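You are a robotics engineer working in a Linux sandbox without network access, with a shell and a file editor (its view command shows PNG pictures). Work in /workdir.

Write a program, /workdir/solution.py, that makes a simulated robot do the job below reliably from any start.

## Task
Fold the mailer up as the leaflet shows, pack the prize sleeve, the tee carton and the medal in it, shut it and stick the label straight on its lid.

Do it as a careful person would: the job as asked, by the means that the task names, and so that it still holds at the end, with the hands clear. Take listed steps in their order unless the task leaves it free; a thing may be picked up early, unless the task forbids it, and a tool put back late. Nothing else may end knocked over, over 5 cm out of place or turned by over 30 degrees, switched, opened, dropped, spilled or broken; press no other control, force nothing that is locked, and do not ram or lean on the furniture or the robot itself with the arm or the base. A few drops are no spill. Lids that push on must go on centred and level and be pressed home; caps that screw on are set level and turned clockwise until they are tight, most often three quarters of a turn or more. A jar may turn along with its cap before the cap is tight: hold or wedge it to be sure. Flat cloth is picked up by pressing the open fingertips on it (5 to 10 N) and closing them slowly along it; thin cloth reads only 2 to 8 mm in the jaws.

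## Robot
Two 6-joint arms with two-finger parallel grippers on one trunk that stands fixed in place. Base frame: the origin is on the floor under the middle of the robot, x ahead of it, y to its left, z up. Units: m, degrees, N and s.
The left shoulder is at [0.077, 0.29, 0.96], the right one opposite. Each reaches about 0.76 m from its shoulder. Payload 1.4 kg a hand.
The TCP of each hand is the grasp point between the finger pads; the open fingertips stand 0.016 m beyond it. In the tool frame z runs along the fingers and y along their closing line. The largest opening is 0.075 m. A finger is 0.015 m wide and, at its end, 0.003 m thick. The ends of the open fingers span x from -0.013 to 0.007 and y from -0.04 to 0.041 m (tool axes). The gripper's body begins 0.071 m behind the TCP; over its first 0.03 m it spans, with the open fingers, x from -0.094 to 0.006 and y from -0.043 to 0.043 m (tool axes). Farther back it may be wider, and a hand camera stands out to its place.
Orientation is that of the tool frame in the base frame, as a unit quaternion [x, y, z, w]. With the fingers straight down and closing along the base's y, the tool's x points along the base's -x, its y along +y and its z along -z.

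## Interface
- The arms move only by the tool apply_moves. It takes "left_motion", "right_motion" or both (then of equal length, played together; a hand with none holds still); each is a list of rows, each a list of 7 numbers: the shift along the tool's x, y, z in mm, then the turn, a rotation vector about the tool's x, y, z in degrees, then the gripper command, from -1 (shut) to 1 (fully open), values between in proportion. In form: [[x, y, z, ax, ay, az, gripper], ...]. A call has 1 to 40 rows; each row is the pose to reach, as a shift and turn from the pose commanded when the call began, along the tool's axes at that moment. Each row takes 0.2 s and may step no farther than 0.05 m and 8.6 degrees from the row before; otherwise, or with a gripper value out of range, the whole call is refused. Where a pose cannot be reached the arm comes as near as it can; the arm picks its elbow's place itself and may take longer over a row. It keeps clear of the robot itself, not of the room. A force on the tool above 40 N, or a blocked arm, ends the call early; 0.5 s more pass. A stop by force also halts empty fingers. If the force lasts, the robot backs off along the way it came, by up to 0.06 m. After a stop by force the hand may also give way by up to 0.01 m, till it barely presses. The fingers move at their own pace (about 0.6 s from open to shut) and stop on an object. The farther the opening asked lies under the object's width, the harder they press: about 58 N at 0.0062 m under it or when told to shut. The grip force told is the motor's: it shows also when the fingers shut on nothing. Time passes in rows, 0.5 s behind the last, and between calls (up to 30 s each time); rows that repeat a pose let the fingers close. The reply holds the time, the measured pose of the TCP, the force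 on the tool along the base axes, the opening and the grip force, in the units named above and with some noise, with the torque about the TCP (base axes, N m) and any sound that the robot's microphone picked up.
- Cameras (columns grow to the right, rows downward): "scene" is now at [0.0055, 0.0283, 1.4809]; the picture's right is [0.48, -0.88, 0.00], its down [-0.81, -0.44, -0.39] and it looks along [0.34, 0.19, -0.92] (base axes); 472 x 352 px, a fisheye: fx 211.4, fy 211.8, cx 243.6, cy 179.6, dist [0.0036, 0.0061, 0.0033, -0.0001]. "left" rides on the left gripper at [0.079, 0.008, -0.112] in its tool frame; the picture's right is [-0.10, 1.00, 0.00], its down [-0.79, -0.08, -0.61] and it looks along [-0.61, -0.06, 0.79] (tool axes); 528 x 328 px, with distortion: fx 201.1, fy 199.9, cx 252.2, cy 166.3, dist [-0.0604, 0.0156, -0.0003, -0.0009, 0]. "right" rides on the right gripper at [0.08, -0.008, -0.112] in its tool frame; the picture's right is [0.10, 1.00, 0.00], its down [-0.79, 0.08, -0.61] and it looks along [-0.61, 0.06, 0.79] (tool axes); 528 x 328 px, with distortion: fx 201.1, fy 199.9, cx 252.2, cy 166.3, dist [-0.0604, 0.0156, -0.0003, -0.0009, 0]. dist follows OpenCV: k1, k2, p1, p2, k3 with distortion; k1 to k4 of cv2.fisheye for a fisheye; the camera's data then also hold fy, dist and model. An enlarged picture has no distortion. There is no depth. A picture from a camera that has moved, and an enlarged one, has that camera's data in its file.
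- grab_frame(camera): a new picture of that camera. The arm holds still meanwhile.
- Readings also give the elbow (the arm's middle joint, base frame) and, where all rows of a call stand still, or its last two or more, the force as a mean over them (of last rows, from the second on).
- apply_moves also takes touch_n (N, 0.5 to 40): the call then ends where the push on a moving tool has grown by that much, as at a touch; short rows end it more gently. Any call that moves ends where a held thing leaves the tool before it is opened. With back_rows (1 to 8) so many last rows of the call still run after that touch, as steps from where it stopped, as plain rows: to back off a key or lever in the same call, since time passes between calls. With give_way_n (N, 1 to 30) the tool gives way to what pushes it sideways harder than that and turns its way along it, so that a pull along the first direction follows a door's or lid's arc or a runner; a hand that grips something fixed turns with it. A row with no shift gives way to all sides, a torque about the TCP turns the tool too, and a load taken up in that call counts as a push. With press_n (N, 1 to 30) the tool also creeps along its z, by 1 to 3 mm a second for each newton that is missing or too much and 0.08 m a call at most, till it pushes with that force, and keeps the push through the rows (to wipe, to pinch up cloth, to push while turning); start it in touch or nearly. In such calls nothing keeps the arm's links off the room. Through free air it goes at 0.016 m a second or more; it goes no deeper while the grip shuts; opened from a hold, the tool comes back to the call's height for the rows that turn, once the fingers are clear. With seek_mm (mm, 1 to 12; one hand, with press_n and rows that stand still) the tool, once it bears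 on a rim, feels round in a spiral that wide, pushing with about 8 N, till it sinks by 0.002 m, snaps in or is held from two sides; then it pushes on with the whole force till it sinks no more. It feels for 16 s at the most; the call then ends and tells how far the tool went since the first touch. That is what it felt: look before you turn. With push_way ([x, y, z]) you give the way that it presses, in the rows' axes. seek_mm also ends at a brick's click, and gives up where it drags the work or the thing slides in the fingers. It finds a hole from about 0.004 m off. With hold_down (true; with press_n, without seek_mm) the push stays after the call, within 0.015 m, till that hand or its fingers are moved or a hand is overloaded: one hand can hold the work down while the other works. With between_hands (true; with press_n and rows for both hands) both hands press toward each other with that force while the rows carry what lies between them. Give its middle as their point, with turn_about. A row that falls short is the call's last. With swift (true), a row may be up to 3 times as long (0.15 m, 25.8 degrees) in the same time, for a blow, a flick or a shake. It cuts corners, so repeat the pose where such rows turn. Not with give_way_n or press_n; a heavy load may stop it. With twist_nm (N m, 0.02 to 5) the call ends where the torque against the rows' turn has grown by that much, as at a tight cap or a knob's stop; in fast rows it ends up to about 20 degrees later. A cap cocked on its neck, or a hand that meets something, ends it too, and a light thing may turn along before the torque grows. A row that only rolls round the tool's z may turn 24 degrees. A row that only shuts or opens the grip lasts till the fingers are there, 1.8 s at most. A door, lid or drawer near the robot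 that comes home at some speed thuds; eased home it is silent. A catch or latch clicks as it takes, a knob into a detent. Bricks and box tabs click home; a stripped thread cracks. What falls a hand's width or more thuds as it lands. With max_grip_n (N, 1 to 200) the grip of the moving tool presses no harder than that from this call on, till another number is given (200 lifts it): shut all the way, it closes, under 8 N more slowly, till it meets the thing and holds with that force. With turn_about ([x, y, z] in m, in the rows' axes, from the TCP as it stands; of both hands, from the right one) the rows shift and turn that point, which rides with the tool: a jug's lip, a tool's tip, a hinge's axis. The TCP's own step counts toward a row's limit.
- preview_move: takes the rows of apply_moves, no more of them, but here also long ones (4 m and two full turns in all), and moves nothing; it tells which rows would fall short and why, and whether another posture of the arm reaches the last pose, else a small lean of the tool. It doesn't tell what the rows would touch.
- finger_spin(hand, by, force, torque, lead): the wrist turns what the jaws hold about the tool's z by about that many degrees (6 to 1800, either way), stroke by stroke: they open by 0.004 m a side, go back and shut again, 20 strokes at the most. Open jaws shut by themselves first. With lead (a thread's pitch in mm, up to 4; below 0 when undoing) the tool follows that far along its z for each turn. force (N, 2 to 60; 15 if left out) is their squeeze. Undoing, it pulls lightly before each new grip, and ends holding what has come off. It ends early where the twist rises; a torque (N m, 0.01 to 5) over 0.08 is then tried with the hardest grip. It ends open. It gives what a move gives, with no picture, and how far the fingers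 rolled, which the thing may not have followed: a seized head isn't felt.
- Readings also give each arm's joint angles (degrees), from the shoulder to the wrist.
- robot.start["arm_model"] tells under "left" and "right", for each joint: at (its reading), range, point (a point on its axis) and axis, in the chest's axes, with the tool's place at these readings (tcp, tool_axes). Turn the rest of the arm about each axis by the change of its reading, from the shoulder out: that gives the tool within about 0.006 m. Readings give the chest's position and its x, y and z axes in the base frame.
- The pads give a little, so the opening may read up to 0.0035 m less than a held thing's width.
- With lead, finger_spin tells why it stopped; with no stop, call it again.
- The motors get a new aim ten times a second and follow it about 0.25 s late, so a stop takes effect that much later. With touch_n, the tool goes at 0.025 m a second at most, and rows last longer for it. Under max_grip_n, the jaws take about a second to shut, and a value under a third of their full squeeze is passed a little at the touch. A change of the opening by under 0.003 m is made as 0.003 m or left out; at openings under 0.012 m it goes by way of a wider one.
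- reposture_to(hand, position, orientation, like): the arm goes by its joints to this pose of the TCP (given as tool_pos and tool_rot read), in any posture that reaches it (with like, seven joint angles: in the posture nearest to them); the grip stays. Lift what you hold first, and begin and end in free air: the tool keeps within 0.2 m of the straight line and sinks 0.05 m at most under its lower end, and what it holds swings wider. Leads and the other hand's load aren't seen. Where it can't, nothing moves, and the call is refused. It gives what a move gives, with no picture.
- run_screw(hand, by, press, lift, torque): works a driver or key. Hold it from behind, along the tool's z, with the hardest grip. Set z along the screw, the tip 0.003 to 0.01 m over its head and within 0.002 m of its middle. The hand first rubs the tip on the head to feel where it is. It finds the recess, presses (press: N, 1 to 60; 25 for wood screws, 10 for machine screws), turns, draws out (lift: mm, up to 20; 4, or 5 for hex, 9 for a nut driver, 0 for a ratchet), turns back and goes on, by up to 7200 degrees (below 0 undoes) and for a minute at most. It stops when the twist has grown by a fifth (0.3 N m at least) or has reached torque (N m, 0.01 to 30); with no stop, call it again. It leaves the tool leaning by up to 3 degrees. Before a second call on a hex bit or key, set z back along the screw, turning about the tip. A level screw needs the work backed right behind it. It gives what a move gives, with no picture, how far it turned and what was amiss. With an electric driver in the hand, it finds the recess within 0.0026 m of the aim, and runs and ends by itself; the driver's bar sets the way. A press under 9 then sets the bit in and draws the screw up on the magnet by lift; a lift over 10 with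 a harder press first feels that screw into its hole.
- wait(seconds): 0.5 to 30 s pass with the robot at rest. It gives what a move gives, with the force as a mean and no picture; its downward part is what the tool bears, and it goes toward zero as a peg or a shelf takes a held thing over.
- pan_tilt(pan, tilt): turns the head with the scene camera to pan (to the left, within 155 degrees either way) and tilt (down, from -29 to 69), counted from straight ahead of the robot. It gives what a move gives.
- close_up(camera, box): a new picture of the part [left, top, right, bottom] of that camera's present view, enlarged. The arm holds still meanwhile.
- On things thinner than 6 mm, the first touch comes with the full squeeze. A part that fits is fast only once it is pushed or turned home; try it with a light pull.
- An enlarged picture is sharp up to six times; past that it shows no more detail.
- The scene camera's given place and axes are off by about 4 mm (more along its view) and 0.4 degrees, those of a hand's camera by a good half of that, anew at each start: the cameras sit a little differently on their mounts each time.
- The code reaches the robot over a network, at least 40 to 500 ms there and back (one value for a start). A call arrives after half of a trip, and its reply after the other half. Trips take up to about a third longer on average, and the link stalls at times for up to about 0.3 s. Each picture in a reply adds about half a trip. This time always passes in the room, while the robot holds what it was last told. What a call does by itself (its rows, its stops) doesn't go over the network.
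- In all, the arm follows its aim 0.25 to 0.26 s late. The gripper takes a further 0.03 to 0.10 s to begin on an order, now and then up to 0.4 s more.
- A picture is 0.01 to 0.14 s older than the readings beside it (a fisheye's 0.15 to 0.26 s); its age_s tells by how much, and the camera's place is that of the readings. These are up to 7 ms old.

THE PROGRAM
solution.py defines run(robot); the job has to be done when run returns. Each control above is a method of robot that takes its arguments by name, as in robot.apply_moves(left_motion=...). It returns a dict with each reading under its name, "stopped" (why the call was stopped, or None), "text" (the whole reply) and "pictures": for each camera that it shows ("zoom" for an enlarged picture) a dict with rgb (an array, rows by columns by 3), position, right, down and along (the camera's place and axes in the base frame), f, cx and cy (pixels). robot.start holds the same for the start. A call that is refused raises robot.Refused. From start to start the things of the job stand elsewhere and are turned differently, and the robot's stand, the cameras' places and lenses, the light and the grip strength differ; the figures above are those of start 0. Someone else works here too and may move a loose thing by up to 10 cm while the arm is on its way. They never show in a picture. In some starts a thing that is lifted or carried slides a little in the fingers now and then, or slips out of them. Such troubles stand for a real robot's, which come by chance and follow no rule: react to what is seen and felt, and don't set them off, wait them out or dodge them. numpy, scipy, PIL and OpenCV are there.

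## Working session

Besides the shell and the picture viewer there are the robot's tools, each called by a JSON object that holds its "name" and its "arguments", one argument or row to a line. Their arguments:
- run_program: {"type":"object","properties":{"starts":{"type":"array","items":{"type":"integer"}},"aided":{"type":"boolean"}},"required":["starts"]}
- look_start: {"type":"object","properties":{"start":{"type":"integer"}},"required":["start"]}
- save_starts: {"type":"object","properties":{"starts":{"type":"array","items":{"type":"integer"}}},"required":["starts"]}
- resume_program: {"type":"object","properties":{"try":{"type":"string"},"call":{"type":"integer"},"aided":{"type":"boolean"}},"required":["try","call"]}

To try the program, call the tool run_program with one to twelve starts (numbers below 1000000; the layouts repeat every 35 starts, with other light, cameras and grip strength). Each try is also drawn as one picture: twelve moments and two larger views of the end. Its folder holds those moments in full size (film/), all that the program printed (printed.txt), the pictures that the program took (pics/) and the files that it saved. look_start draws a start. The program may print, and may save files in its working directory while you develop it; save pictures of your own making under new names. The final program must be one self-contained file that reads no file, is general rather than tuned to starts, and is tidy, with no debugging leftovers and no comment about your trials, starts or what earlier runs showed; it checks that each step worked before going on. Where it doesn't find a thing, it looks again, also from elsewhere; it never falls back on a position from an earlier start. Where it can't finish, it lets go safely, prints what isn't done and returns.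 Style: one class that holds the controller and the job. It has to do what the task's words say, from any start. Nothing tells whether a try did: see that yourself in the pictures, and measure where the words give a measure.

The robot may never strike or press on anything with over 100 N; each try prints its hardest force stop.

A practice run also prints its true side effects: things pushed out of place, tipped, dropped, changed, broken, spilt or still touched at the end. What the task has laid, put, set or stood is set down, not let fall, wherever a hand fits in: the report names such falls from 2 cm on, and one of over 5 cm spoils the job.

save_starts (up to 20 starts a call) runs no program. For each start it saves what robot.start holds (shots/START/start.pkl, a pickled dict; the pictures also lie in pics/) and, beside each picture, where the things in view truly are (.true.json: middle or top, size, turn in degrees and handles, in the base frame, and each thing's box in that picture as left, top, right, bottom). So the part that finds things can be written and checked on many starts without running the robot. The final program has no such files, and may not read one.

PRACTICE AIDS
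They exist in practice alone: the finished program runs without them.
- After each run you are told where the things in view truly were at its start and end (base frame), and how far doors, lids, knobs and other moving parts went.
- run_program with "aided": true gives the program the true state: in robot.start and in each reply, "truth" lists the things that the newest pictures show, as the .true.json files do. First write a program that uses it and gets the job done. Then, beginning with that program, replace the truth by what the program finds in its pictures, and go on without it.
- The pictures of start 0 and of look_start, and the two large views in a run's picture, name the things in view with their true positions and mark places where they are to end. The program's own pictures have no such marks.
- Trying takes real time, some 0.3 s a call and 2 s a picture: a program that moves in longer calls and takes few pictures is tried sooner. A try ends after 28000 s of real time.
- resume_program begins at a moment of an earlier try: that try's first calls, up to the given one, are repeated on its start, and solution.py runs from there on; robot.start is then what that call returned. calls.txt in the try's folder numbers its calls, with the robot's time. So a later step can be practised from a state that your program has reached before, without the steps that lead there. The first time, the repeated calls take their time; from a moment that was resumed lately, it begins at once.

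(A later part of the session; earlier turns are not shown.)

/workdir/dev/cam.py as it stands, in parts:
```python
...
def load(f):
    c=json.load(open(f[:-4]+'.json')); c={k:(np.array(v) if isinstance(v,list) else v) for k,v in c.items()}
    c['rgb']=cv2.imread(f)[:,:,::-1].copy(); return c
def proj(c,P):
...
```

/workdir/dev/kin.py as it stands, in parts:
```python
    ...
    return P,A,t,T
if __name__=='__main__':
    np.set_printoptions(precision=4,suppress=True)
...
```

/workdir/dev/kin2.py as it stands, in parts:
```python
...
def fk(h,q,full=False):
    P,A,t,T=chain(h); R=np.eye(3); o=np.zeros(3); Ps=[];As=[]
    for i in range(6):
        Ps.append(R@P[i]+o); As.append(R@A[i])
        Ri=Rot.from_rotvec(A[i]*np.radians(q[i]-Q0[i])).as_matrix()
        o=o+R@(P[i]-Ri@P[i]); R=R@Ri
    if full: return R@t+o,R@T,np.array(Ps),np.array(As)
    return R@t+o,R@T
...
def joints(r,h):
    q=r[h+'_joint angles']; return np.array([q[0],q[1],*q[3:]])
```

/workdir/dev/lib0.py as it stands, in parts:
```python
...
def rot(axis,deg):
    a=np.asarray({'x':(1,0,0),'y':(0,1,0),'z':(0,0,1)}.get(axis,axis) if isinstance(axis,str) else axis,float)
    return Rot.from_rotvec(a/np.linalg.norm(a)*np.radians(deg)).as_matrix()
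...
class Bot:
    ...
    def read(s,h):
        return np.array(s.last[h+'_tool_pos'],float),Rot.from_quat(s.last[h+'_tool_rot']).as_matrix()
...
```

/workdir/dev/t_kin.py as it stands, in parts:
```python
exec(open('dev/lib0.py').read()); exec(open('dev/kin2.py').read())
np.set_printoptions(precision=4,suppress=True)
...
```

{"name": "run_program", "arguments": {
  "starts": [12,14,18],
  "aided": true
}}

```text
start 12: the program ran to its end; ended at 123 s after 72 calls; force stops 0; side effects: none; picture: runs/007_start12/film.png
truly, at the start (base frame, m): mailer middle [0.384, 0.056, 0.741], turned -91.0 degrees; prize sleeve middle [0.609, 0.286, 0.761], turned -170.0 degrees; mailer inside top [0.388, 0.056, 0.743], turned -91.0 degrees; tee carton middle [0.455, 0.383, 0.749], turned 111.0 degrees; medal middle [0.355, -0.209, 0.749], turned -172.0 degrees; label middle [0.602, -0.17, 0.804], turned -97.0 degrees; mailer right front ear middle [0.307, -0.044, 0.741], turned to -0.0 degrees (shut 90.0, open 0.0); mailer right outer wall middle [0.383, -0.056, 0.741], turned to -0.0 degrees (shut 90.0, open 0.0); mailer right wall top middle [0.383, -0.088, 0.741], turned to -0.0 degrees (shut 90.0, open 0.0); mailer front wall middle [0.307, 0.057, 0.741], turned to 0.0 degrees (shut 90.0, open 0.0); mailer right inner wall middle [0.382, -0.119, 0.741], turned to -0.0 degrees (shut 90.0, open 0.0); mailer right back ear middle [0.459, -0.046, 0.741], turned to 0.0 degrees (shut 90.0, open 0.0); mailer left front ear middle [0.309, 0.158, 0.741], turned to -0.0 degrees (shut 90.0, open 0.0); mailer back wall middle [0.462, 0.055, 0.741], turned to -0.0 degrees (shut 90.0, open 0.0); mailer left outer wall middle [0.385, 0.168, 0.741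], turned to -0.0 degrees (shut 90.0, open 0.0); mailer right lid wing middle [0.537, -0.038, 0.741], turned to 0.0 degrees (shut 90.0, open 0.0)
truly, at the end (base frame, m): mailer middle [0.384, 0.056, 0.741], turned -91.0 degrees; prize sleeve middle [0.609, 0.286, 0.761], turned -170.0 degrees; mailer inside top [0.388, 0.056, 0.743], turned -91.0 degrees; tee carton middle [0.455, 0.383, 0.749], turned 111.0 degrees; medal middle [0.355, -0.209, 0.749], turned -172.0 degrees; label middle [0.602, -0.17, 0.804], turned -97.0 degrees; mailer left front ear middle [0.309, 0.158, 0.741], turned to -0.0 degrees (shut 90.0, open 0.0); mailer left inner wall middle [0.386, 0.231, 0.741], turned to -0.0 degrees (shut 90.0, open 0.0); mailer left wall top middle [0.386, 0.2, 0.741], turned to -0.0 degrees (shut 90.0, open 0.0); mailer left outer wall middle [0.385, 0.168, 0.741], turned to -0.0 degrees (shut 90.0, open 0.0); mailer front wall middle [0.307, 0.057, 0.741], turned to 0.0 degrees (shut 90.0, open 0.0); mailer left back ear middle [0.461, 0.156, 0.741], turned to 0.0 degrees (shut 90.0, open 0.0); mailer right front ear middle [0.307, -0.044, 0.741], turned to -0.0 degrees (shut 90.0, open 0.0); mailer back wall middle [0.462, 0.055, 0.741], turned to -0.0 degrees (shut 90.0, open 0.0); mailer right inner wall middle [0.382, -0.119, 0.741], turned to -0.0 degrees (shut 90.0, open 0.0); mailer left lid wing middle [0.538, 0.147, 0.741], turned to 0.0 degrees (shut 90.0, open 0.0)
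truly, parts that move: mailer right front ear turns from 90 (shut) to 0 (open) degrees: -0 at the start, -0 to -0 on the way, -0 at the end; mailer right outer wall turns from 90 (shut) to 0 (open) degrees: -0 at the start, -0 to -0 on the way, -0 at the end; mailer right wall top turns from 90 (shut) to 0 (open) degrees: -0 at the start, -0 to -0 on the way, -0 at the end; mailer front wall turns from 90 (shut) to 0 (open) degrees: 0 at the start, 0 to 0 on the way, 0 at the end; mailer right inner wall turns from 90 (shut) to 0 (open) degrees: -0 at the start, -0 to -0 on the way, -0 at the end; mailer right back ear turns from 90 (shut) to 0 (open) degrees: 0 at the start, 0 to 0 on the way, 0 at the end; mailer left front ear turns from 90 (shut) to 0 (open) degrees: -0 at the start, -0 to -0 on the way, -0 at the end; mailer back wall turns from 90 (shut) to 0 (open) degrees: -0 at the start, -0 to -0 on the way, -0 at the end
m can: row 14 (row 14: joint 6 at its end (1 is at the shoulder); short by 0.011 m and 7.0 degrees)
right_tool_pos: [0.2185, -0.4499, 0.9799]
right_tool_rot: [-0.002, 1.0, -0.007, 0.0]
right_ft_force: [-1.1, 1.2, -0.8]
right_wrist_torque: [-0.01, 0.0, -0.02]
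right_width: 0.075
right_finger_force: 0.2
right_joint angles: [-36.1, -4.8, 0.0, 109.2, 75.1, 90.7, -36.3]
right_elbow: [0.0581, -0.2989, 1.2227]
left joints allow a turn about the tool's z of: [240.0, 0.0]
chest position: [-0.0, 0.0, 0.9601]
chest axes: [[1.0, 0.0, 0.0], [0.0, 1.0, 0.0], [0.0, 0.0, 1.0]]
head pan, tilt: [0.0, 59.9]
time_s: 28.4
left_tool_pos: [0.3392, -0.0331, 0.8957]
left_tool_rot: [-0.58, 0.761, -0.271, -0.104]
left_ft_force: [1.0, -0.4, 1.0]
left_wrist_torque: [0.0, 0.02, 0.0]
left_width: 0.075
left_finger_force: 0.1
left_joint angles: [38.0, 15.5, 0.0, 120.9, 15.2, 71.1, 117.4]
left_elbow: [0.1309, 0.2441, 1.2139]
left hand out of reach, approached as far as the arm can: row 9 (row 9: joint 6 at its end (1 is at the shoulder); short by 0.007 m and 8.0 degrees)
right_tool_pos: [0.2185, -0.4499, 0.9799]
right_tool_rot: [-0.002, 1.0, -0.007, 0.0]
right_ft_force: [-1.0, 1.4, 0.0]
right_wrist_torque: [-0.03, 0.02, -0.01]
right_width: 0.075
right_finger_force: 0.2
right_joint angles: [-36.1, -4.8, 0.0, 109.2, 75.1, 90.6, -36.3]
right_elbow: [0.0581, -0.2989, 1.2227]
left joints allow a turn about the tool's z of: [240.0, 0.0]
chest position: [-0.0, 0.0, 0.9601]
chest axes: [[1.0, 0.0, 0.0], [0.0, 1.0, 0.0], [0.0, 0.0, 1.0]]
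head pan, tilt: [0.0, 59.9]
time_s: 43.8
left_tool_pos: [0.4566, -0.0475, 0.914]
left_tool_rot: [-0.006, 0.97, -0.241, -0.027]
left_ft_force: [0.4, -0.9, -0.6]
left_wrist_torque: [0.02, 0.01, 0.01]
left_width: 0.0374
left_finger_force: 0.1
left_joint angles: [31.0, 69.5, 0.0, 16.2, 81.6, 64.7, 34.6]
left_elbow: [0.289, 0.162, 1.0518]
left hand out of reach, approached as far as the arm can: row 5 (row 5: the arm can't take that pose from this posture; short by 0.012 m and 4.0 degrees)
right_tool_pos: [0.2186, -0.4498, 0.9799]
right_tool_rot: [-0.002, 1.0, -0.007, 0.0]
right_ft_force: [0.0, 0.6, -0.8]
right_wrist_torque: [-0.05, 0.0, 0.0]
right_width: 0.075
right_finger_force: 0.0
right_joint angles: [-36.0, -4.8, 0.0, 109.2, 75.1, 90.6, -36.3]
right_elbow: [0.0581, -0.2989, 1.2227]
left joints allow a turn about the tool's z of: [0.0, 0.0]
chest position: [-0.0, 0.0, 0.9601]
chest axes: [[1.0, 0.0, 0.0], [0.0, 1.0, 0.0], [0.0, 0.0, 1.0]]
head pan, tilt: [0.0, 59.9]

start 14: the program ran to its end; ended at 141 s after 72 calls; force stops 0; side effects: none; picture: runs/007_start14/film.png
truly, at the start (base frame, m): mailer middle [0.388, -0.002, 0.741], turned -107.0 degrees; prize sleeve middle [0.557, 0.274, 0.761], turned -150.0 degrees; mailer inside top [0.392, -0.003, 0.743], turned -107.0 degrees; tee carton middle [0.427, 0.38, 0.749], turned -124.0 degrees; medal middle [0.475, -0.376, 0.749], turned 171.0 degrees; label middle [0.57, -0.22, 0.804], turned -88.0 degrees; mailer left front ear middle [0.344, 0.117, 0.741], turned to -0.0 degrees (shut 90.0, open 0.0); mailer left wall top middle [0.429, 0.135, 0.741], turned to -0.0 degrees (shut 90.0, open 0.0); mailer left outer wall middle [0.42, 0.105, 0.741], turned to -0.0 degrees (shut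 90.0, open 0.0); mailer left inner wall middle [0.438, 0.165, 0.741], turned to -0.0 degrees (shut 90.0, open 0.0); mailer front wall middle [0.314, 0.02, 0.741], turned to 0.0 degrees (shut 90.0, open 0.0); mailer left back ear middle [0.49, 0.073, 0.741], turned to 0.0 degrees (shut 90.0, open 0.0); mailer right inner wall middle [0.337, -0.17, 0.741], turned to -0.0 degrees (shut 90.0, open 0.0); mailer right wall top middle [0.346, -0.14, 0.741], turned to -0.0 degrees (shut 90.0, open 0.0); mailer right outer wall middle [0.355, -0.109, 0.741], turned to -0.0 degrees (shut 90.0, open 0.0); mailer right front ear middle [0.286, -0.077, 0.741], turned to -0.0 degrees (shut 90.0, open 0.0)
truly, at the end (base frame, m): mailer middle [0.388, -0.002, 0.741], turned -107.0 degrees; prize sleeve middle [0.557, 0.274, 0.761], turned -150.0 degrees; mailer inside top [0.392, -0.003, 0.743], turned -107.0 degrees; tee carton middle [0.427, 0.38, 0.749], turned -124.0 degrees; medal middle [0.475, -0.376, 0.749], turned 171.0 degrees; label middle [0.57, -0.22, 0.804], turned -88.0 degrees; mailer left front ear middle [0.344, 0.117, 0.741], turned to -0.0 degrees (shut 90.0, open 0.0); mailer front wall middle [0.314, 0.02, 0.741], turned to 0.0 degrees (shut 90.0, open 0.0); mailer left outer wall middle [0.42, 0.105, 0.741], turned to -0.0 degrees (shut 90.0, open 0.0); mailer left wall top middle [0.429, 0.135, 0.741], turned to -0.0 degrees (shut 90.0, open 0.0); mailer left inner wall middle [0.438, 0.165, 0.741], turned to -0.0 degrees (shut 90.0, open 0.0); mailer right inner wall middle [0.337, -0.17, 0.741], turned to -0.0 degrees (shut 90.0, open 0.0); mailer right front ear middle [0.286, -0.077, 0.741], turned to -0.0 degrees (shut 90.0, open 0.0); mailer right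 wall top middle [0.346, -0.14, 0.741], turned to -0.0 degrees (shut 90.0, open 0.0); mailer left back ear middle [0.49, 0.073, 0.741], turned to 0.0 degrees (shut 90.0, open 0.0); mailer right outer wall middle [0.355, -0.109, 0.741], turned to -0.0 degrees (shut 90.0, open 0.0)
truly, parts that move: mailer left front ear turns from 90 (shut) to 0 (open) degrees: -0 at the start, -0 to -0 on the way, -0 at the end; mailer left wall top turns from 90 (shut) to 0 (open) degrees: -0 at the start, -0 to -0 on the way, -0 at the end; mailer left outer wall turns from 90 (shut) to 0 (open) degrees: -0 at the start, -0 to -0 on the way, -0 at the end; mailer left inner wall turns from 90 (shut) to 0 (open) degrees: -0 at the start, -0 to -0 on the way, -0 at the end; mailer front wall turns from 90 (shut) to 0 (open) degrees: 0 at the start, 0 to 0 on the way, 0 at the end; mailer left back ear turns from 90 (shut) to 0 (open) degrees: 0 at the start, 0 to 0 on the way, 0 at the end; mailer right inner wall turns from 90 (shut) to 0 (open) degrees: -0 at the start, -0 to -0 on the way, -0 at the end; mailer right wall top turns from 90 (shut) to 0 (open) degrees: -0 at the start, -0 to -0 on the way, -0 at the end
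time_s: 62.3
left_tool_pos: [0.4665, 0.1065, 0.8331]
left_tool_rot: [0.138, 0.977, -0.133, -0.094]
left_ft_force: [-2.1, 0.9, -0.3]
left_wrist_torque: [-0.03, -0.04, 0.02]
left_width: 0.075
left_finger_force: 0.1
left_joint angles: [19.1, 72.5, 0.0, 27.3, 88.3, 73.0, 1.8]
left_elbow: [0.3169, 0.2108, 1.0399]
left hand out of reach, approached as far as the arm can: row 8 (row 8: joint 4 at its end (1 is at the shoulder); short by 0.005 m and 7.0 degrees)
right_tool_pos: [0.218, -0.4476, 0.9779]
right_tool_rot: [0.0, 1.0, -0.001, -0.006]
right_ft_force: [0.2, 0.1, -0.7]
right_wrist_torque: [-0.02, 0.03, -0.01]
right_width: 0.075
right_finger_force: 0.0
right_joint angles: [-35.8, -4.3, 0.0, 109.4, 75.4, 90.5, -35.9]
right_elbow: [0.0602, -0.3, 1.223]
left joints allow a turn about the tool's z of: [120.0, -120.0]
chest position: [0.0, -0.0002, 0.9599]
chest axes: [[1.0, 0.0, 0.0], [0.0, 1.0, 0.0], [0.0, 0.0, 1.0]]
head pan, tilt: [0.1, 60.0]
time_s: 64.4
left_tool_pos: [0.4665, 0.1072, 0.8309]
left_tool_rot: [0.137, 0.978, -0.125, -0.094]
left_ft_force: [2.1, -0.1, -0.1]
left_wrist_torque: [-0.02, -0.01, 0.01]
left_width: 0.0601
left_finger_force: 0.1
left_joint angles: [19.3, 72.1, 0.0, 28.3, 87.6, 73.8, 2.1]
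left_elbow: [0.316, 0.2111, 1.0408]
left hand out of reach, approached as far as the arm can: row 1 (row 1: joint 4 at its end (1 is at the shoulder); short by 0.017 m and 5.0 degrees)
right_tool_pos: [0.218, -0.4475, 0.9779]
right_tool_rot: [0.0, 1.0, -0.001, -0.006]
right_ft_force: [0.1, -0.1, 0.0]
right_wrist_torque: [-0.01, 0.0, -0.03]
right_width: 0.075
right_finger_force: 0.1
right_joint angles: [-35.8, -4.3, 0.0, 109.4, 75.4, 90.5, -35.9]
right_elbow: [0.0602, -0.3, 1.223]
left joints allow a turn about the tool's z of: [120.0, -120.0]
chest position: [0.0, -0.0002, 0.9599]
chest axes: [[1.0, 0.0, 0.0], [0.0, 1.0, 0.0], [0.0, 0.0, 1.0]]
head pan, tilt: [0.1, 60.0]

start 18: the program ran to its end; ended at 115 s after 72 calls; force stops 0; side effects: none; picture: runs/007_start18/film.png
truly, at the start (base frame, m): mailer middle [0.376, 0.041, 0.741], turned -82.0 degrees; prize sleeve middle [0.422, 0.39, 0.761], turned -83.0 degrees; mailer inside top [0.38, 0.041, 0.743], turned -82.0 degrees; tee carton middle [0.51, 0.299, 0.749], turned -19.0 degrees; medal middle [0.419, -0.297, 0.749], turned 108.0 degrees; label middle [0.538, -0.141, 0.804], turned -121.0 degrees; mailer right front ear middle [0.315, -0.07, 0.741], turned to -0.0 degrees (shut 90.0, open 0.0); mailer right outer wall middle [0.392, -0.07, 0.741], turned to -0.0 degrees (shut 90.0, open 0.0); mailer right wall top middle [0.396, -0.102, 0.741], turned to -0.0 degrees (shut 90.0, open 0.0); mailer right inner wall middle [0.401, -0.132, 0.741], turned to -0.0 degrees (shut 90.0, open 0.0); mailer front wall middle [0.3, 0.03, 0.741], turned to 0.0 degrees (shut 90.0, open 0.0); mailer right back ear middle [0.466, -0.049, 0.741], turned to 0.0 degrees (shut 90.0, open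 0.0); mailer left front ear middle [0.287, 0.13, 0.741], turned to -0.0 degrees (shut 90.0, open 0.0); mailer left wall top middle [0.356, 0.183, 0.741], turned to -0.0 degrees (shut 90.0, open 0.0); mailer left outer wall middle [0.361, 0.152, 0.741], turned to -0.0 degrees (shut 90.0, open 0.0); mailer left inner wall middle [0.352, 0.214, 0.741], turned to -0.0 degrees (shut 90.0, open 0.0)
truly, at the end (base frame, m): mailer middle [0.376, 0.041, 0.741], turned -82.0 degrees; prize sleeve middle [0.422, 0.39, 0.761], turned -83.0 degrees; mailer inside top [0.38, 0.041, 0.743], turned -82.0 degrees; tee carton middle [0.51, 0.299, 0.749], turned -19.0 degrees; medal middle [0.419, -0.297, 0.749], turned 108.0 degrees; label middle [0.538, -0.141, 0.804], turned -121.0 degrees; mailer left inner wall middle [0.352, 0.214, 0.741], turned to -0.0 degrees (shut 90.0, open 0.0); mailer left front ear middle [0.287, 0.13, 0.741], turned to -0.0 degrees (shut 90.0, open 0.0); mailer left wall top middle [0.356, 0.183, 0.741], turned to -0.0 degrees (shut 90.0, open 0.0); mailer left outer wall middle [0.361, 0.152, 0.741], turned to -0.0 degrees (shut 90.0, open 0.0); mailer left back ear middle [0.438, 0.151, 0.741], turned to 0.0 degrees (shut 90.0, open 0.0); mailer front wall middle [0.3, 0.03, 0.741], turned to 0.0 degrees (shut 90.0, open 0.0); mailer left lid wing middle [0.516, 0.154, 0.741], turned to 0.0 degrees (shut 90.0, open 0.0); mailer back wall middle [0.453, 0.052, 0.741], turned to -0.0 degrees (shut 90.0, open 0.0); mailer right inner wall middle [0.401, -0.132, 0.741], turned to -0.0 degrees (shut 90.0, open 0.0); mailer right front ear middle [0.315, -0.07, 0.741], turned to -0.0 degrees (shut 90.0, open 0.0)
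truly, parts that move: mailer right front ear turns from 90 (shut) to 0 (open) degrees: -0 at the start, -0 to -0 on the way, -0 at the end; mailer right outer wall turns from 90 (shut) to 0 (open) degrees: -0 at the start, -0 to -0 on the way, -0 at the end; mailer right wall top turns from 90 (shut) to 0 (open) degrees: -0 at the start, -0 to -0 on the way, -0 at the end; mailer right inner wall turns from 90 (shut) to 0 (open) degrees: -0 at the start, -0 to -0 on the way, -0 at the end; mailer front wall turns from 90 (shut) to 0 (open) degrees: 0 at the start, 0 to 0 on the way, 0 at the end; mailer right back ear turns from 90 (shut) to 0 (open) degrees: 0 at the start, 0 to 0 on the way, 0 at the end; mailer left front ear turns from 90 (shut) to 0 (open) degrees: -0 at the start, -0 to -0 on the way, -0 at the end; mailer left wall top turns from 90 (shut) to 0 (open) degrees: -0 at the start, -0 to -0 on the way, -0 at the end
ts end (1 is at the shoulder); short by 0.008 m and 5.0 degrees)
right_tool_pos: [0.2181, -0.4513, 0.9801]
right_tool_rot: [-0.001, 1.0, -0.005, -0.002]
right_ft_force: [-0.2, 0.6, 0.4]
right_wrist_torque: [-0.05, -0.04, 0.03]
right_width: 0.075
right_finger_force: 0.2
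right_joint angles: [-36.4, -4.5, 0.0, 109.0, 75.3, 90.6, -36.5]
right_elbow: [0.0591, -0.2989, 1.2232]
left joints allow a turn about the tool's z of: [240.0, 0.0]
chest position: [-0.0001, 0.0001, 0.9602]
chest axes: [[1.0, 0.0, 0.0], [0.0, 1.0, 0.0], [0.0, 0.0, 1.0]]
head pan, tilt: [-0.1, 60.0]
time_s: 26.1
left_tool_pos: [0.3406, -0.0454, 0.894]
left_tool_rot: [-0.571, 0.767, -0.273, -0.107]
left_ft_force: [0.1, -0.7, 0.2]
left_wrist_torque: [0.05, 0.03, -0.01]
left_width: 0.0749
left_finger_force: 0.0
left_joint angles: [39.1, 17.7, 0.0, 118.7, 14.7, 70.9, 117.4]
left_elbow: [0.1381, 0.2371, 1.212]
left hand out of reach, approached as far as the arm can: row 9 (row 9: joint 6 at its end (1 is at the shoulder); short by 0.008 m and 8.0 degrees)
right_tool_pos: [0.2181, -0.4513, 0.9801]
right_tool_rot: [-0.001, 1.0, -0.005, -0.002]
right_ft_force: [-0.9, 1.4, 0.1]
right_wrist_torque: [-0.07, 0.01, 0.0]
right_width: 0.075
right_finger_force: 0.2
right_joint angles: [-36.4, -4.5, 0.0, 109.0, 75.3, 90.6, -36.5]
right_elbow: [0.0591, -0.2989, 1.2232]
left joints allow a turn about the tool's z of: [240.0, 0.0]
chest position: [-0.0001, 0.0001, 0.9602]
chest axes: [[1.0, 0.0, 0.0], [0.0, 1.0, 0.0], [0.0, 0.0, 1.0]]
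head pan, tilt: [-0.1, 60.0]
time_s: 40.2
left_tool_pos: [0.4555, -0.0538, 0.908]
left_tool_rot: [0.043, 0.967, -0.252, -0.016]
left_ft_force: [-1.8, 1.6, 0.7]
left_wrist_torque: [-0.02, -0.01, -0.03]
left_width: 0.045
left_finger_force: 0.0
left_joint angles: [31.8, 70.1, 0.0, 16.4, 79.8, 63.9, 29.9]
left_elbow: [0.2879, 0.159, 1.0499]
left hand out of reach, approached as far as the arm can: row 4 (row 4: the arm can't take that pose from this posture; short by 0.007 m and 2.0 degrees)
right_tool_pos: [0.218, -0.4513, 0.9801]
right_tool_rot: [-0.001, 1.0, -0.005, -0.002]
right_ft_force: [0.2, -0.1, -0.6]
right_wrist_torque: [-0.05, 0.0, 0.0]
right_width: 0.075
right_finger_force: 0.0
right_joint angles: [-36.4, -4.5, 0.0, 109.0, 75.3, 90.6, -36.5]
right_elbow: [0.0591, -0.2989, 1.2232]
left joints allow a turn about the tool's z of: [0.0, -90.0]
chest position: [-0.0001, 0.0001, 0.9602]
chest axes: [[1.0, 0.0, 0.0], [0.0, 1.0, 0.0], [0.0, 0.0, 1.0]]
head pan, tilt: [-0.1, 60.0]
```

```bash
cd /workdir; cat > dev/pnp.py <<'E'
import sys; sys.path.insert(0,'dev')
from cam import *
exec(open('dev/lib0.py').read()); exec(open('dev/kin2.py').read())
from scipy.optimize import least_squares
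HALF=[(10.5,-106),(80,-106),(80,-104),(99.5,-102.5),(124,-88),(124,-55.5),None,(126,-50.3),(140.3,-50.3),(140.3,-46.3),(201,-43.3),(201,-10),None,(201,10),(201,43.3),(140.3,46.3),(140.3,50.3),(126,50.3),None,(124,55.5),(124,88),(99.5,102.5),(88,103.4),None,(90,115),(103,126),(119,148),(119,177),(72,194),(72,200.6),(66.5,200.6),(66.5,228),(64.5,238),(59.5,245),(52,250),(43,251.5),(0,251.5)]
def outline(st=5.):
    P=[];N=[]
    for a,b in zip(HALF,HALF[1:]):
        if a is None or b is None: continue
        a,b=np.array(a),np.array(b); L=np.linalg.norm(b-a)
        if L<8: continue
        t=(b-a)/L; n=max(1,int(round((L-4)/st)))
        for u in (np.arange(n)+.5)/n*(L-4)+2:
            for s in (1,-1): P.append((a+t*u)*[s,1]); N.append(np.array([t[1],-t[0]])*[s,1])
    return np.c_[np.array(P)/1000,np.zeros(len(P))],np.c_[N,np.zeros(len(P))]
OP,ON=outline()
def green(rgb):
    f=cv2.GaussianBlur(rgb.astype(np.float32),(0,0),0.6); return (f[...,1]-f[...,0])/(f[...,1]+f[...,0]+8)
def samp(im,u): return cv2.remap(im,u[...,0].astype(np.float32),u[...,1].astype(np.float32),cv2.INTER_LINEAR,borderValue=np.nan)
def moved(c,x):
    c=dict(c); R=Rot.from_rotvec(x[:3]).as_matrix()
    for k in('right','down','along'): c[k]=R@c[k]
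    c['position']=c['position']+x[3:6]; return c
def edges(c,G,P,N,rng):
    u=proj(c,P); n=proj(c,P+N*1e-3)-u; T=np.cross([0,0,1],N); t=proj(c,P+T*1e-3)-u; t/=np.linalg.norm(t,axis=1,keepdims=True)
    n-=t*(n*t).sum(1,keepdims=True); n/=np.linalg.norm(n,axis=1,keepdims=True)
    o=np.arange(-rng-4,rng+4.01,0.5); S=samp(G,u[:,None]+n[:,None]*o[None,:,None])
    ins=(S[:,:-16]+S[:,2:-14]+S[:,4:-12])/3; out=(S[:,12:-4]+S[:,14:-2]+S[:,16:])/3
    d=S[:,6:-10]-S[:,10:-6]; d=np.where((ins>0.04)&(out<-0.045),d,0); d=np.nan_to_num(d)
    oo=o[8:-8]; k=np.argmax(d*np.exp(-0.5*(oo/(rng))**2),1); i=np.arange(len(P)); ok=(d[i,k]>0.05)&((P-c['position'])@c['along']>0.02)
    w=np.where(np.abs(oo[None]-oo[k][:,None])<=1.6,np.maximum(d-0.4*d[i,k][:,None],0),0); off=(w*oo).sum(1)/(w.sum(1)+1e-9)
    return ok,u+n*off[:,None],n
def pnp(c,P,N):
    G=green(c['rgb']); x=np.zeros(6)
    best=-1
    for a in np.arange(-8,8.1,1):
      for b in np.arange(-8,8.1,1):
        for r in (-5,-2.5,0,2.5,5):
            y=np.r_[np.radians(a*c['right']+b*c['down']+r*c['along']),0,0,0]; cc=moved(c,y)
            ii=samp(G,proj(cc,P-N*0.006)[None])[0]; oo=samp(G,proj(cc,P+N*0.006)[None])[0]
            sc=((ii>0.04)&(oo<-0.045)).sum()
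            if sc>best: best,x=sc,y
    for rng in (10,6,4,3,2,2):
        ok,q,n=edges(moved(c,x),G,P,N,rng)
        f=lambda y:np.r_[((proj(moved(c,y),P[ok])-q[ok])*n[ok]).sum(1),y[3:]/0.03]
        r=least_squares(f,x,loss='cauchy',f_scale=max(0.4,rng/5)); x=r.x
    res=r.fun[:-3]
    return x,ok,q,n,res
if __name__=='__main__':
  np.set_printoptions(precision=2,suppress=True,linewidth=200)
  for s in (12,14,18):
    log,T=pickle.load(open(f'runs/007_start{s}/calib.pkl','rb')); m=T['mailer']; R=rot('z',m['yaw']); O=np.array([*m['centre'][:2],0.7427])
    P=OP@R.T+O; N=ON@R.T; out=[]; ims=[]
    for h,c,r,cmd in log:
        x,ok,q,n,res=pnp(c,P,N); out.append((h,c,r,cmd,x,ok,q,n))
        if h!='scene':
            p=np.array(r[h+'_tool_pos']); Rr=Rot.from_quat(r[h+'_tool_rot']).as_matrix(); dR=Rot.from_rotvec(x[:3]).as_matrix()
            pt=c['position']+x[3:]+dR@(p-c['position'])
            if s==12: print(h,ok.sum(),f'{np.median(abs(res)):.2f}','rot(tool)',np.degrees(Rr.T@x[:3]),'tcp err',(pt-p)*1000,'lag',(p-cmd[0])*1000)
        else: print(h,ok.sum(),np.median(abs(res)),np.degrees(x[:3]),x[3:]*1000)
        im=c['rgb'][:,:,::-1].copy()
        for u,k in zip(proj(moved(c,x),P),ok):
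            if abs(u).max()<1e4: cv2.circle(im,(int(u[0]+.5),int(u[1]+.5)),1,(0,0,255) if k else (255,0,0),-1)
        ims.append(im)
    pickle.dump((out,T),open(f'dev/pnp{s}.pkl','wb'))
    if s==12: cv2.imwrite('t.png',np.vstack([np.hstack(ims[i:i+3]) for i in (1,4,17)]))
E
time python3 dev/pnp.py
```

```text
scene 234 0.10272225536715715 [-0.2  -0.44 -0.3 ] [-1.93  0.68 -3.62]
left 150 0.13 rot(tool) [-1.05 -0.44 -0.98] tcp err [-0.77 -5.27 -2.11] lag [-1.22  2.17 -1.04]
left 128 0.16 rot(tool) [-0.05 -1.66 -0.65] tcp err [ 0.9  -5.21 -3.81] lag [-2.19  0.17  1.41]
left 123 0.15 rot(tool) [-0.12 -1.11  0.03] tcp err [ 1.76 -2.39 -6.39] lag [-1.91  0.36 -3.41]
left 140 0.16 rot(tool) [-0.16 -1.36 -0.38] tcp err [ 3.48 -2.57 -5.76] lag [-102.84  -86.71    4.44]
left 70 0.06 rot(tool) [ 0.75 -0.94 -0.46] tcp err [-0.57  2.32 -6.08] lag [   0.92 -251.12   95.96]
left 145 0.11 rot(tool) [ 0.17 -0.76 -0.17] tcp err [ 1.89 -0.55 -4.87] lag [-111.7  -196.92   37.72]
left 88 0.24 rot(tool) [-6.33 -9.12 -1.24] tcp err [ 14.41 -24.23  16.85] lag [ -96.01 -213.22   58.15]
left 107 0.19 rot(tool) [ 0.02 -1.11 -0.06] tcp err [ 1.98 -0.13 -6.64] lag [ -92.84 -262.74   85.95]
left 54 0.06 rot(tool) [ 1.2  -0.04 -0.14] tcp err [-2.22  3.33 -3.42] lag [  95.73 -129.81   77.41]
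left 135 0.10 rot(tool) [ 0.66 -1.01 -0.39] tcp err [ 2.13  2.08 -5.48] lag [  -7.53 -202.78   82.03]
left 98 0.20 rot(tool) [ 0.25 -0.9   0.55] tcp err [ 0.81 -2.95 -3.9 ] lag [-62.53 -79.     0.13]
left 108 0.14 rot(tool) [ 0.43 -0.92  0.13] tcp err [ 3.52 -0.74 -3.33] lag [ 83.25 -86.81  58.54]
left 103 0.17 rot(tool) [ 0.49 -0.76 -0.06] tcp err [ 1.72  1.14 -4.77] lag [  11.97 -124.23    4.19]
left 118 0.13 rot(tool) [ 0.61 -0.86 -0.56] tcp err [ 3.07  2.24 -4.19] lag [ 22.08 -94.06  -1.06]
left 60 0.07 rot(tool) [ 0.03 -0.97 -0.22] tcp err [-0.24 -1.57 -4.84] lag [ 97.36 -68.3   59.15]
left 85 0.06 rot(tool) [-0.5  -0.68 -0.44] tcp err [ 1.82 -1.92 -2.57] lag [  59.88 -117.17   55.75]
right 73 0.11 rot(tool) [-1.41 -1.72  0.26] tcp err [-1.86 -3.36 -2.64] lag [-0.14  0.35  0.01]
right 156 0.17 rot(tool) [-2.54 -0.46 -0.23] tcp err [1.42 0.43 2.97] lag [-0.56 -0.55 -2.36]
right 133 0.11 rot(tool) [-1.66  0.28  0.23] tcp err [-0.83 -2.15 -2.68] lag [-1.61 -0.1   1.26]
right 142 0.07 rot(tool) [-1.79 -0.88 -0.1 ] tcp err [-0.4  -2.38  0.61] lag [-0.08 -0.34 -2.29]
right 122 0.12 rot(tool) [-2.05 -1.11 -0.46] tcp err [ 2.43 -1.91  0.75] lag [-0.3   0.48  0.89]
right 117 0.09 rot(tool) [-1.83  0.27  0.13] tcp err [-0.11 -3.74 -1.06] lag [-0.58  0.12 -2.43]
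right 120 0.14 rot(tool) [-1.25  1.5   0.01] tcp err [ 0.58 -2.64  0.2 ] lag [-0.31  0.43  1.36]
right 148 0.16 rot(tool) [-0.93 -2.03 -0.2 ] tcp err [-1.04  0.02  0.72] lag [-0.76 -0.15 -2.31]
right 175 0.15 rot(tool) [-0.63 -1.53 -0.12] tcp err [-1.9  -3.34 -1.79] lag [-1.98 -1.27  1.29]
right 157 0.11 rot(tool) [-1.49  0.49 -0.13] tcp err [-1.14 -4.15  1.32] lag [ 0.39 -0.91 -2.47]
right 170 0.10 rot(tool) [-1.39 -2.28 -0.5 ] tcp err [ 1.63 -0.14  0.6 ] lag [-0.38  1.13  1.8 ]
right 148 0.09 rot(tool) [-2.    0.15  0.08] tcp err [-2.67 -3.35 -2.1 ] lag [-0.84 -1.05 -1.36]
right 158 0.20 rot(tool) [-0.34  1.64  0.02] tcp err [-0.16 -6.66 -1.75] lag [ 1.   -1.26  1.89]
right 73 0.11 rot(tool) [-2.14 -0.66  0.18] tcp err [-3.26 -3.14 -4.69] lag [-1.12  1.8  -2.18]
right 75 0.07 rot(tool) [-2.55 -1.02  0.45] tcp err [-1.52 -5.62 -5.93] lag [-0.15  0.36  0.88]
right 148 0.10 rot(tool) [-1.14 -1.25 -0.57] tcp err [-2.62 -1.09 -2.78] lag [-1.25  1.22 -1.63]
scene 234 0.12826248355415382 [-0.39 -0.46 -0.05] [-3.97  6.86  0.71]
scene 230 0.12100657622136318 [-0.08 -0.46 -0.17] [  1.77  -2.51 -11.95]
real	0m15.554s
user	0m14.631s
sys	0m0.244s
```

View /workdir/t.png

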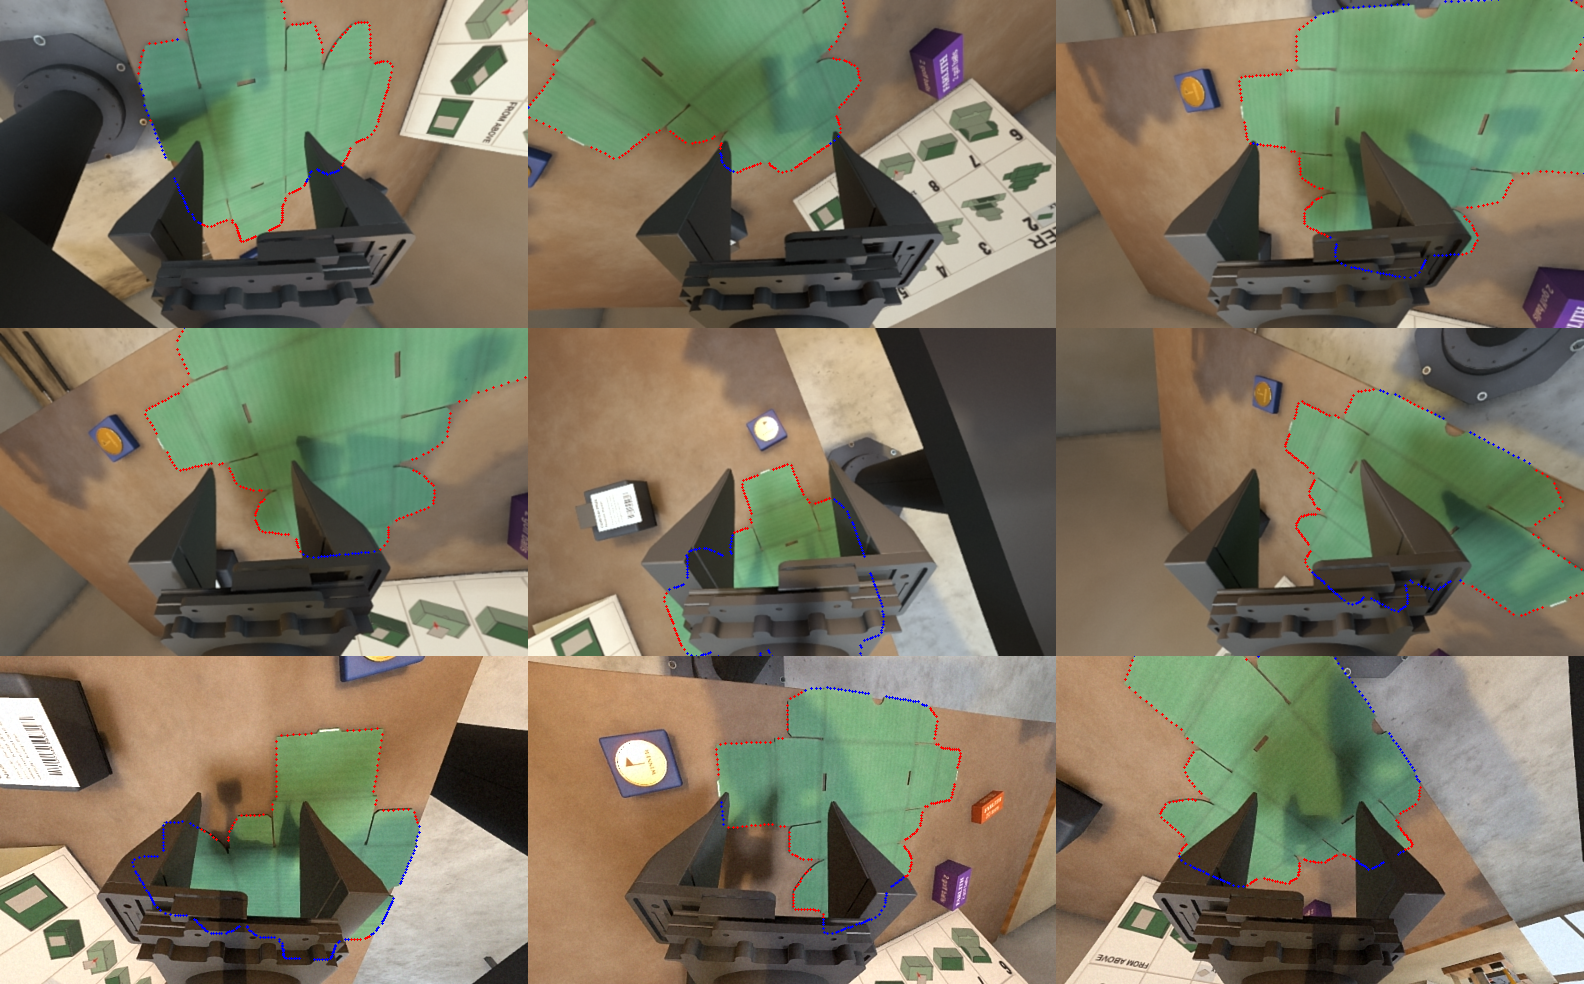

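```bash
cd /workdir; cat > dev/fitarm.py <<'E'
import sys; sys.path.insert(0,'dev')
from pnp import *
np.set_printoptions(precision=2,suppress=True,linewidth=220)
def jac(h,q):
    p,R,Ps,As=fk(h,q,True); return np.vstack([np.cross(As,p-Ps).T,As.T])
def gtorque(h,q):
    p,R,Ps,As=fk(h,q,True)
    com=[None,(Ps[1]+Ps[2])/2,(Ps[2]+Ps[3])/2,(Ps[3]+Ps[4])/2,Ps[4]+R[:,2]*0.01,Ps[4]+R[:,2]*0.07]; m=[0,1.2,0.9,0.45,0.4,0.7]
    t=np.zeros(6)
    for i in range(6):
        for j in range(max(i,1),6): t[i]+=As[i]@np.cross(com[j]-Ps[i],[0,0,-9.81*m[j]])
    return t
if __name__=='__main__':
  for s in (12,14,18):
    out,T=pickle.load(open(f'dev/pnp{s}.pkl','rb'))
    for H in ('right',) if s==12 else ('left','right'):
        print(s,H); prev=None
        for h,c,r,cmd,x,ok,q,n in out:
            if h!=H: continue
            p=np.array(r[h+'_tool_pos']); Rr=Rot.from_quat(r[h+'_tool_rot']).as_matrix(); dR=Rot.from_rotvec(x[:3]).as_matrix()
            pt=c['position']+x[3:]+dR@(p-c['position']); qq=joints(r,h)
            dq=np.degrees(np.linalg.solve(jac(h,qq),np.r_[pt-p,x[:3]]))
            if ok.sum()>90 and s!=18: print(ok.sum(),'q',qq.round(0),'dq',dq,'tau',gtorque(h,qq)[1:5],'dir',None if prev is None else np.sign(qq-prev).astype(int))
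            prev=qq
E
python3 dev/fitarm.py
```

```text
12 right
156 q [17. 55. 67. 74. 66. 17.] dq [-0.77 -1.11  1.6  -1.47 -2.07 -0.51] tau [10.74  4.28 -0.42  0.2 ] dir [-1  1 -1  1 -1  1]
133 q [46. 52. 56. 70. 90.  8.] dq [-0.71 -0.55  1.67 -1.07 -1.7  -0.47] tau [11.23  4.97  0.03  0.  ] dir [ 1 -1 -1 -1  1 -1]
142 q [33. 48. 68. 64. 68. -4.] dq [-0.86 -1.1   2.15 -1.5  -1.86 -0.73] tau [10.68  4.85  0.01  0.19] dir [-1 -1  1 -1 -1 -1]
122 q [31. 65. 50. 74. 55.  3.] dq [-0.9  -1.32  2.81 -2.36 -1.85 -0.69] tau [11.79  4.63 -0.22  0.29] dir [-1  1 -1  1 -1  1]
117 q [41. 47. 70. 59. 80. 17.] dq [-1.   -0.74  1.84 -1.22 -1.88 -0.83] tau [10.7   4.89  0.08  0.09] dir [ 1 -1  1 -1  1  1]
120 q [37. 68. 37. 81. 80. 70.] dq [-0.84 -2.17  4.64 -3.   -1.74 -0.71] tau [12.09  4.79 -0.16  0.09] dir [-1  1 -1  1 -1  1]
148 q [ 26.  37.  87.  59.  71. -47.] dq [-0.8  -0.83  1.3  -0.95 -2.07 -0.79] tau [ 9.33  4.58 -0.07  0.17] dir [-1 -1  1 -1 -1 -1]
175 q [ 32.  41.  68.  52.  85. -64.] dq [-0.82 -1.03  2.01 -1.01 -1.91 -0.89] tau [10.54  5.39  0.46  0.04] dir [ 1  1 -1 -1  1 -1]
157 q [34. 28. 99. 38. 66. 45.] dq [-0.92 -0.92  1.72 -1.16 -1.62 -0.8 ] tau [8.64 4.87 0.35 0.2 ] dir [ 1 -1  1 -1 -1  1]
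170 q [ 29.  48.  76.  69.  58. -29.] dq [-0.96 -0.95  1.76 -1.77 -2.1  -0.77] tau [10.19  4.28 -0.34  0.27] dir [-1  1 -1  1 -1 -1]
148 q [ 35.  37.  88.  47. 102.   0.] dq [-0.93 -0.75  1.48 -0.78 -2.13 -0.84] tau [ 9.61  4.83  0.21 -0.11] dir [ 1 -1  1 -1  1  1]
158 q [44. 66. 32. 77. 91. 82.] dq [-1.05 -3.9   8.33 -4.56 -1.77 -1.03] tau [12.29  5.06  0.14 -0.01] dir [ 1  1 -1  1 -1  1]
148 q [ 39.  25. 103.  29.  96. -54.] dq [-0.54 -0.45  0.99 -0.39 -1.89 -1.05] tau [ 8.39  5.08  0.57 -0.05] dir [-1 -1  1 -1 -1 -1]
14 left
164 q [ 53.  23. 111.  32. 110. -40.] dq [ 1.84 -2.48  3.42 -4.37  0.55  3.87] tau [ 7.76  4.63  0.36 -0.17] dir None
128 q [ 40.  46.  73.  38. 109. -61.] dq [ 1.59 -3.84  6.41 -6.03  0.8   2.96] tau [11.05  5.35  0.57 -0.15] dir [-1  1 -1  1 -1 -1]
192 q [30. 35. 91. 54. 85. 31.] dq [ 1.23 -3.58  5.17 -6.11  0.48  3.09] tau [9.13 4.6  0.01 0.05] dir [-1 -1  1  1 -1  1]
178 q [ 20.  42.  71.  63.  77. -29.] dq [ 0.99 -5.25  7.9  -7.24  0.41  2.9 ] tau [10.27  5.02  0.13  0.12] dir [-1  1 -1  1 -1 -1]
144 q [15. 35. 96. 35. 70. 24.] dq [ 0.75 -3.88  5.59 -6.35  0.5   2.61] tau [9.25 4.77 0.36 0.17] dir [-1 -1  1 -1 -1  1]
172 q [ 22.  32.  87.  66.  83. -28.] dq [ 0.9  -4.17  5.46 -6.02  0.19  3.15] tau [ 8.88  4.63 -0.13  0.06] dir [ 1 -1 -1  1  1 -1]
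118 q [35. 45. 71. 48. 62. 30.] dq [ 0.46 -4.5   7.77 -7.91  0.2   2.37] tau [10.85  5.22  0.39  0.24] dir [ 1  1 -1 -1 -1  1]
169 q [37. 33. 88. 47. 96.  8.] dq [ 1.19 -3.49  5.21 -5.92  0.4   3.23] tau [ 9.33  5.01  0.29 -0.06] dir [ 1 -1  1 -1  1 -1]
156 q [45. 46. 67. 60. 96. 18.] dq [ 1.23 -3.96  6.82 -7.05  0.55  3.17] tau [10.73  5.09  0.2  -0.05] dir [ 1  1 -1  1 -1  1]
133 q [ 22.  22. 113.  30.  86.  50.] dq [ 0.93 -3.47  4.14 -5.    0.56  2.79] tau [7.57 4.58 0.36 0.03] dir [-1 -1  1 -1 -1  1]
125 q [ 27.  28. 102.  31.  96.  62.] dq [ 0.82 -3.34  4.37 -5.1   0.5   2.76] tau [ 8.63  4.92  0.47 -0.05] dir [ 1  1 -1  1  1  1]
139 q [32. 40. 78. 55. 56. 41.] dq [ 0.75 -4.01  6.33 -7.19  0.7   3.14] tau [10.07  4.95  0.16  0.29] dir [ 1  1 -1  1 -1 -1]
150 q [32. 40. 90. 43. 65. 11.] dq [ 1.06 -3.77  5.8  -6.84  0.68  3.39] tau [9.73 4.6  0.17 0.22] dir [-1  1  1 -1  1 -1]
136 q [18. 56. 59. 62. 65. 50.] dq [ 0.55 -5.41  9.44 -8.53  0.43  2.56] tau [11.48  4.97  0.11  0.22] dir [-1  1 -1  1  1  1]
151 q [19. 72. 27. 88. 73.  2.] dq [  2.28  -6.92  14.15 -11.56   0.16   2.57] tau [12.26  4.73 -0.21  0.15] dir [ 1  1 -1  1  1 -1]
150 q [19. 72. 28. 88. 74.  2.] dq [  2.18  -6.69  13.66 -11.23   0.1    2.56] tau [12.25  4.74 -0.2   0.14] dir [ 1 -1  1 -1  1  1]
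14 right
135 q [41. 42. 74. 62. 90.  2.] dq [-1.22  1.62 -1.63  1.4  -1.59  1.56] tau [10.21  4.87  0.04 -0.  ] dir None
135 q [ 35.  62.  32.  78.  97. -15.] dq [-0.91  3.96 -6.53  4.16 -2.17  1.33] tau [12.07  5.08  0.19 -0.07] dir [-1  1 -1  1  1 -1]
137 q [ 27.  43.  77.  63.  68. -12.] dq [-0.81  1.69 -2.36  1.92 -1.7   1.74] tau [10.06  4.7  -0.06  0.19] dir [-1 -1  1 -1 -1  1]
108 q [25. 60. 61. 72. 56. -4.] dq [-0.97  1.64 -2.63  1.72 -1.66  1.64] tau [11.25  4.41 -0.32  0.28] dir [-1  1 -1  1 -1  1]
123 q [34. 40. 84. 54. 80. 11.] dq [-1.29  1.51 -1.63  1.54 -1.66  1.41] tau [9.75 4.72 0.06 0.09] dir [ 1 -1  1 -1  1  1]
123 q [32. 56. 59. 72. 80. 65.] dq [-1.52  1.28 -1.2   0.92 -1.66  1.06] tau [11.24  4.68 -0.18  0.09] dir [-1  1 -1  1  0  1]
166 q [ 18.  34.  92.  60.  71. -55.] dq [-0.62  0.73 -1.02  0.89 -2.    1.94] tau [ 8.88  4.45 -0.13  0.17] dir [-1 -1  1 -1 -1 -1]
168 q [ 25.  35.  79.  49.  83. -71.] dq [-0.86  1.14 -1.26  1.69 -2.09  1.71] tau [9.81 5.32 0.45 0.06] dir [ 1  1 -1 -1  1 -1]
148 q [ 27.  24. 105.  40.  65.  36.] dq [-1.38  1.37 -1.24  1.34 -1.97  0.93] tau [7.94 4.71 0.26 0.22] dir [ 1 -1  1 -1 -1  1]
167 q [ 22.  45.  83.  70.  59. -38.] dq [-0.87  1.04 -1.62  1.14 -1.94  1.78] tau [ 9.64  4.08 -0.43  0.25] dir [-1  1 -1  1 -1 -1]
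153 q [ 28.  32.  97.  42. 101.  -7.] dq [-1.13  1.26 -1.3   1.23 -2.1   1.44] tau [ 8.86  4.74  0.25 -0.09] dir [ 1 -1  1 -1  1  1]
147 q [39. 52. 59. 64. 90. 77.] dq [-1.79  0.53  0.24  0.5  -1.7   0.84] tau [11.25  5.06  0.15 -0.  ] dir [ 1  1 -1  1 -1  1]
178 q [ 32.  19. 112.  26.  93. -62.] dq [-0.54  0.85 -0.42  0.94 -1.91  1.5 ] tau [ 7.56  4.99  0.58 -0.03] dir [-1 -1  1 -1 -1 -1]
117 q [ 9. 63. 40. 76. 68. 13.] dq [-0.72  4.57 -8.76  5.61 -1.86  1.7 ] tau [12.    4.98  0.03  0.2 ] dir [-1  1 -1  1 -1  1]
18 left
18 right
```

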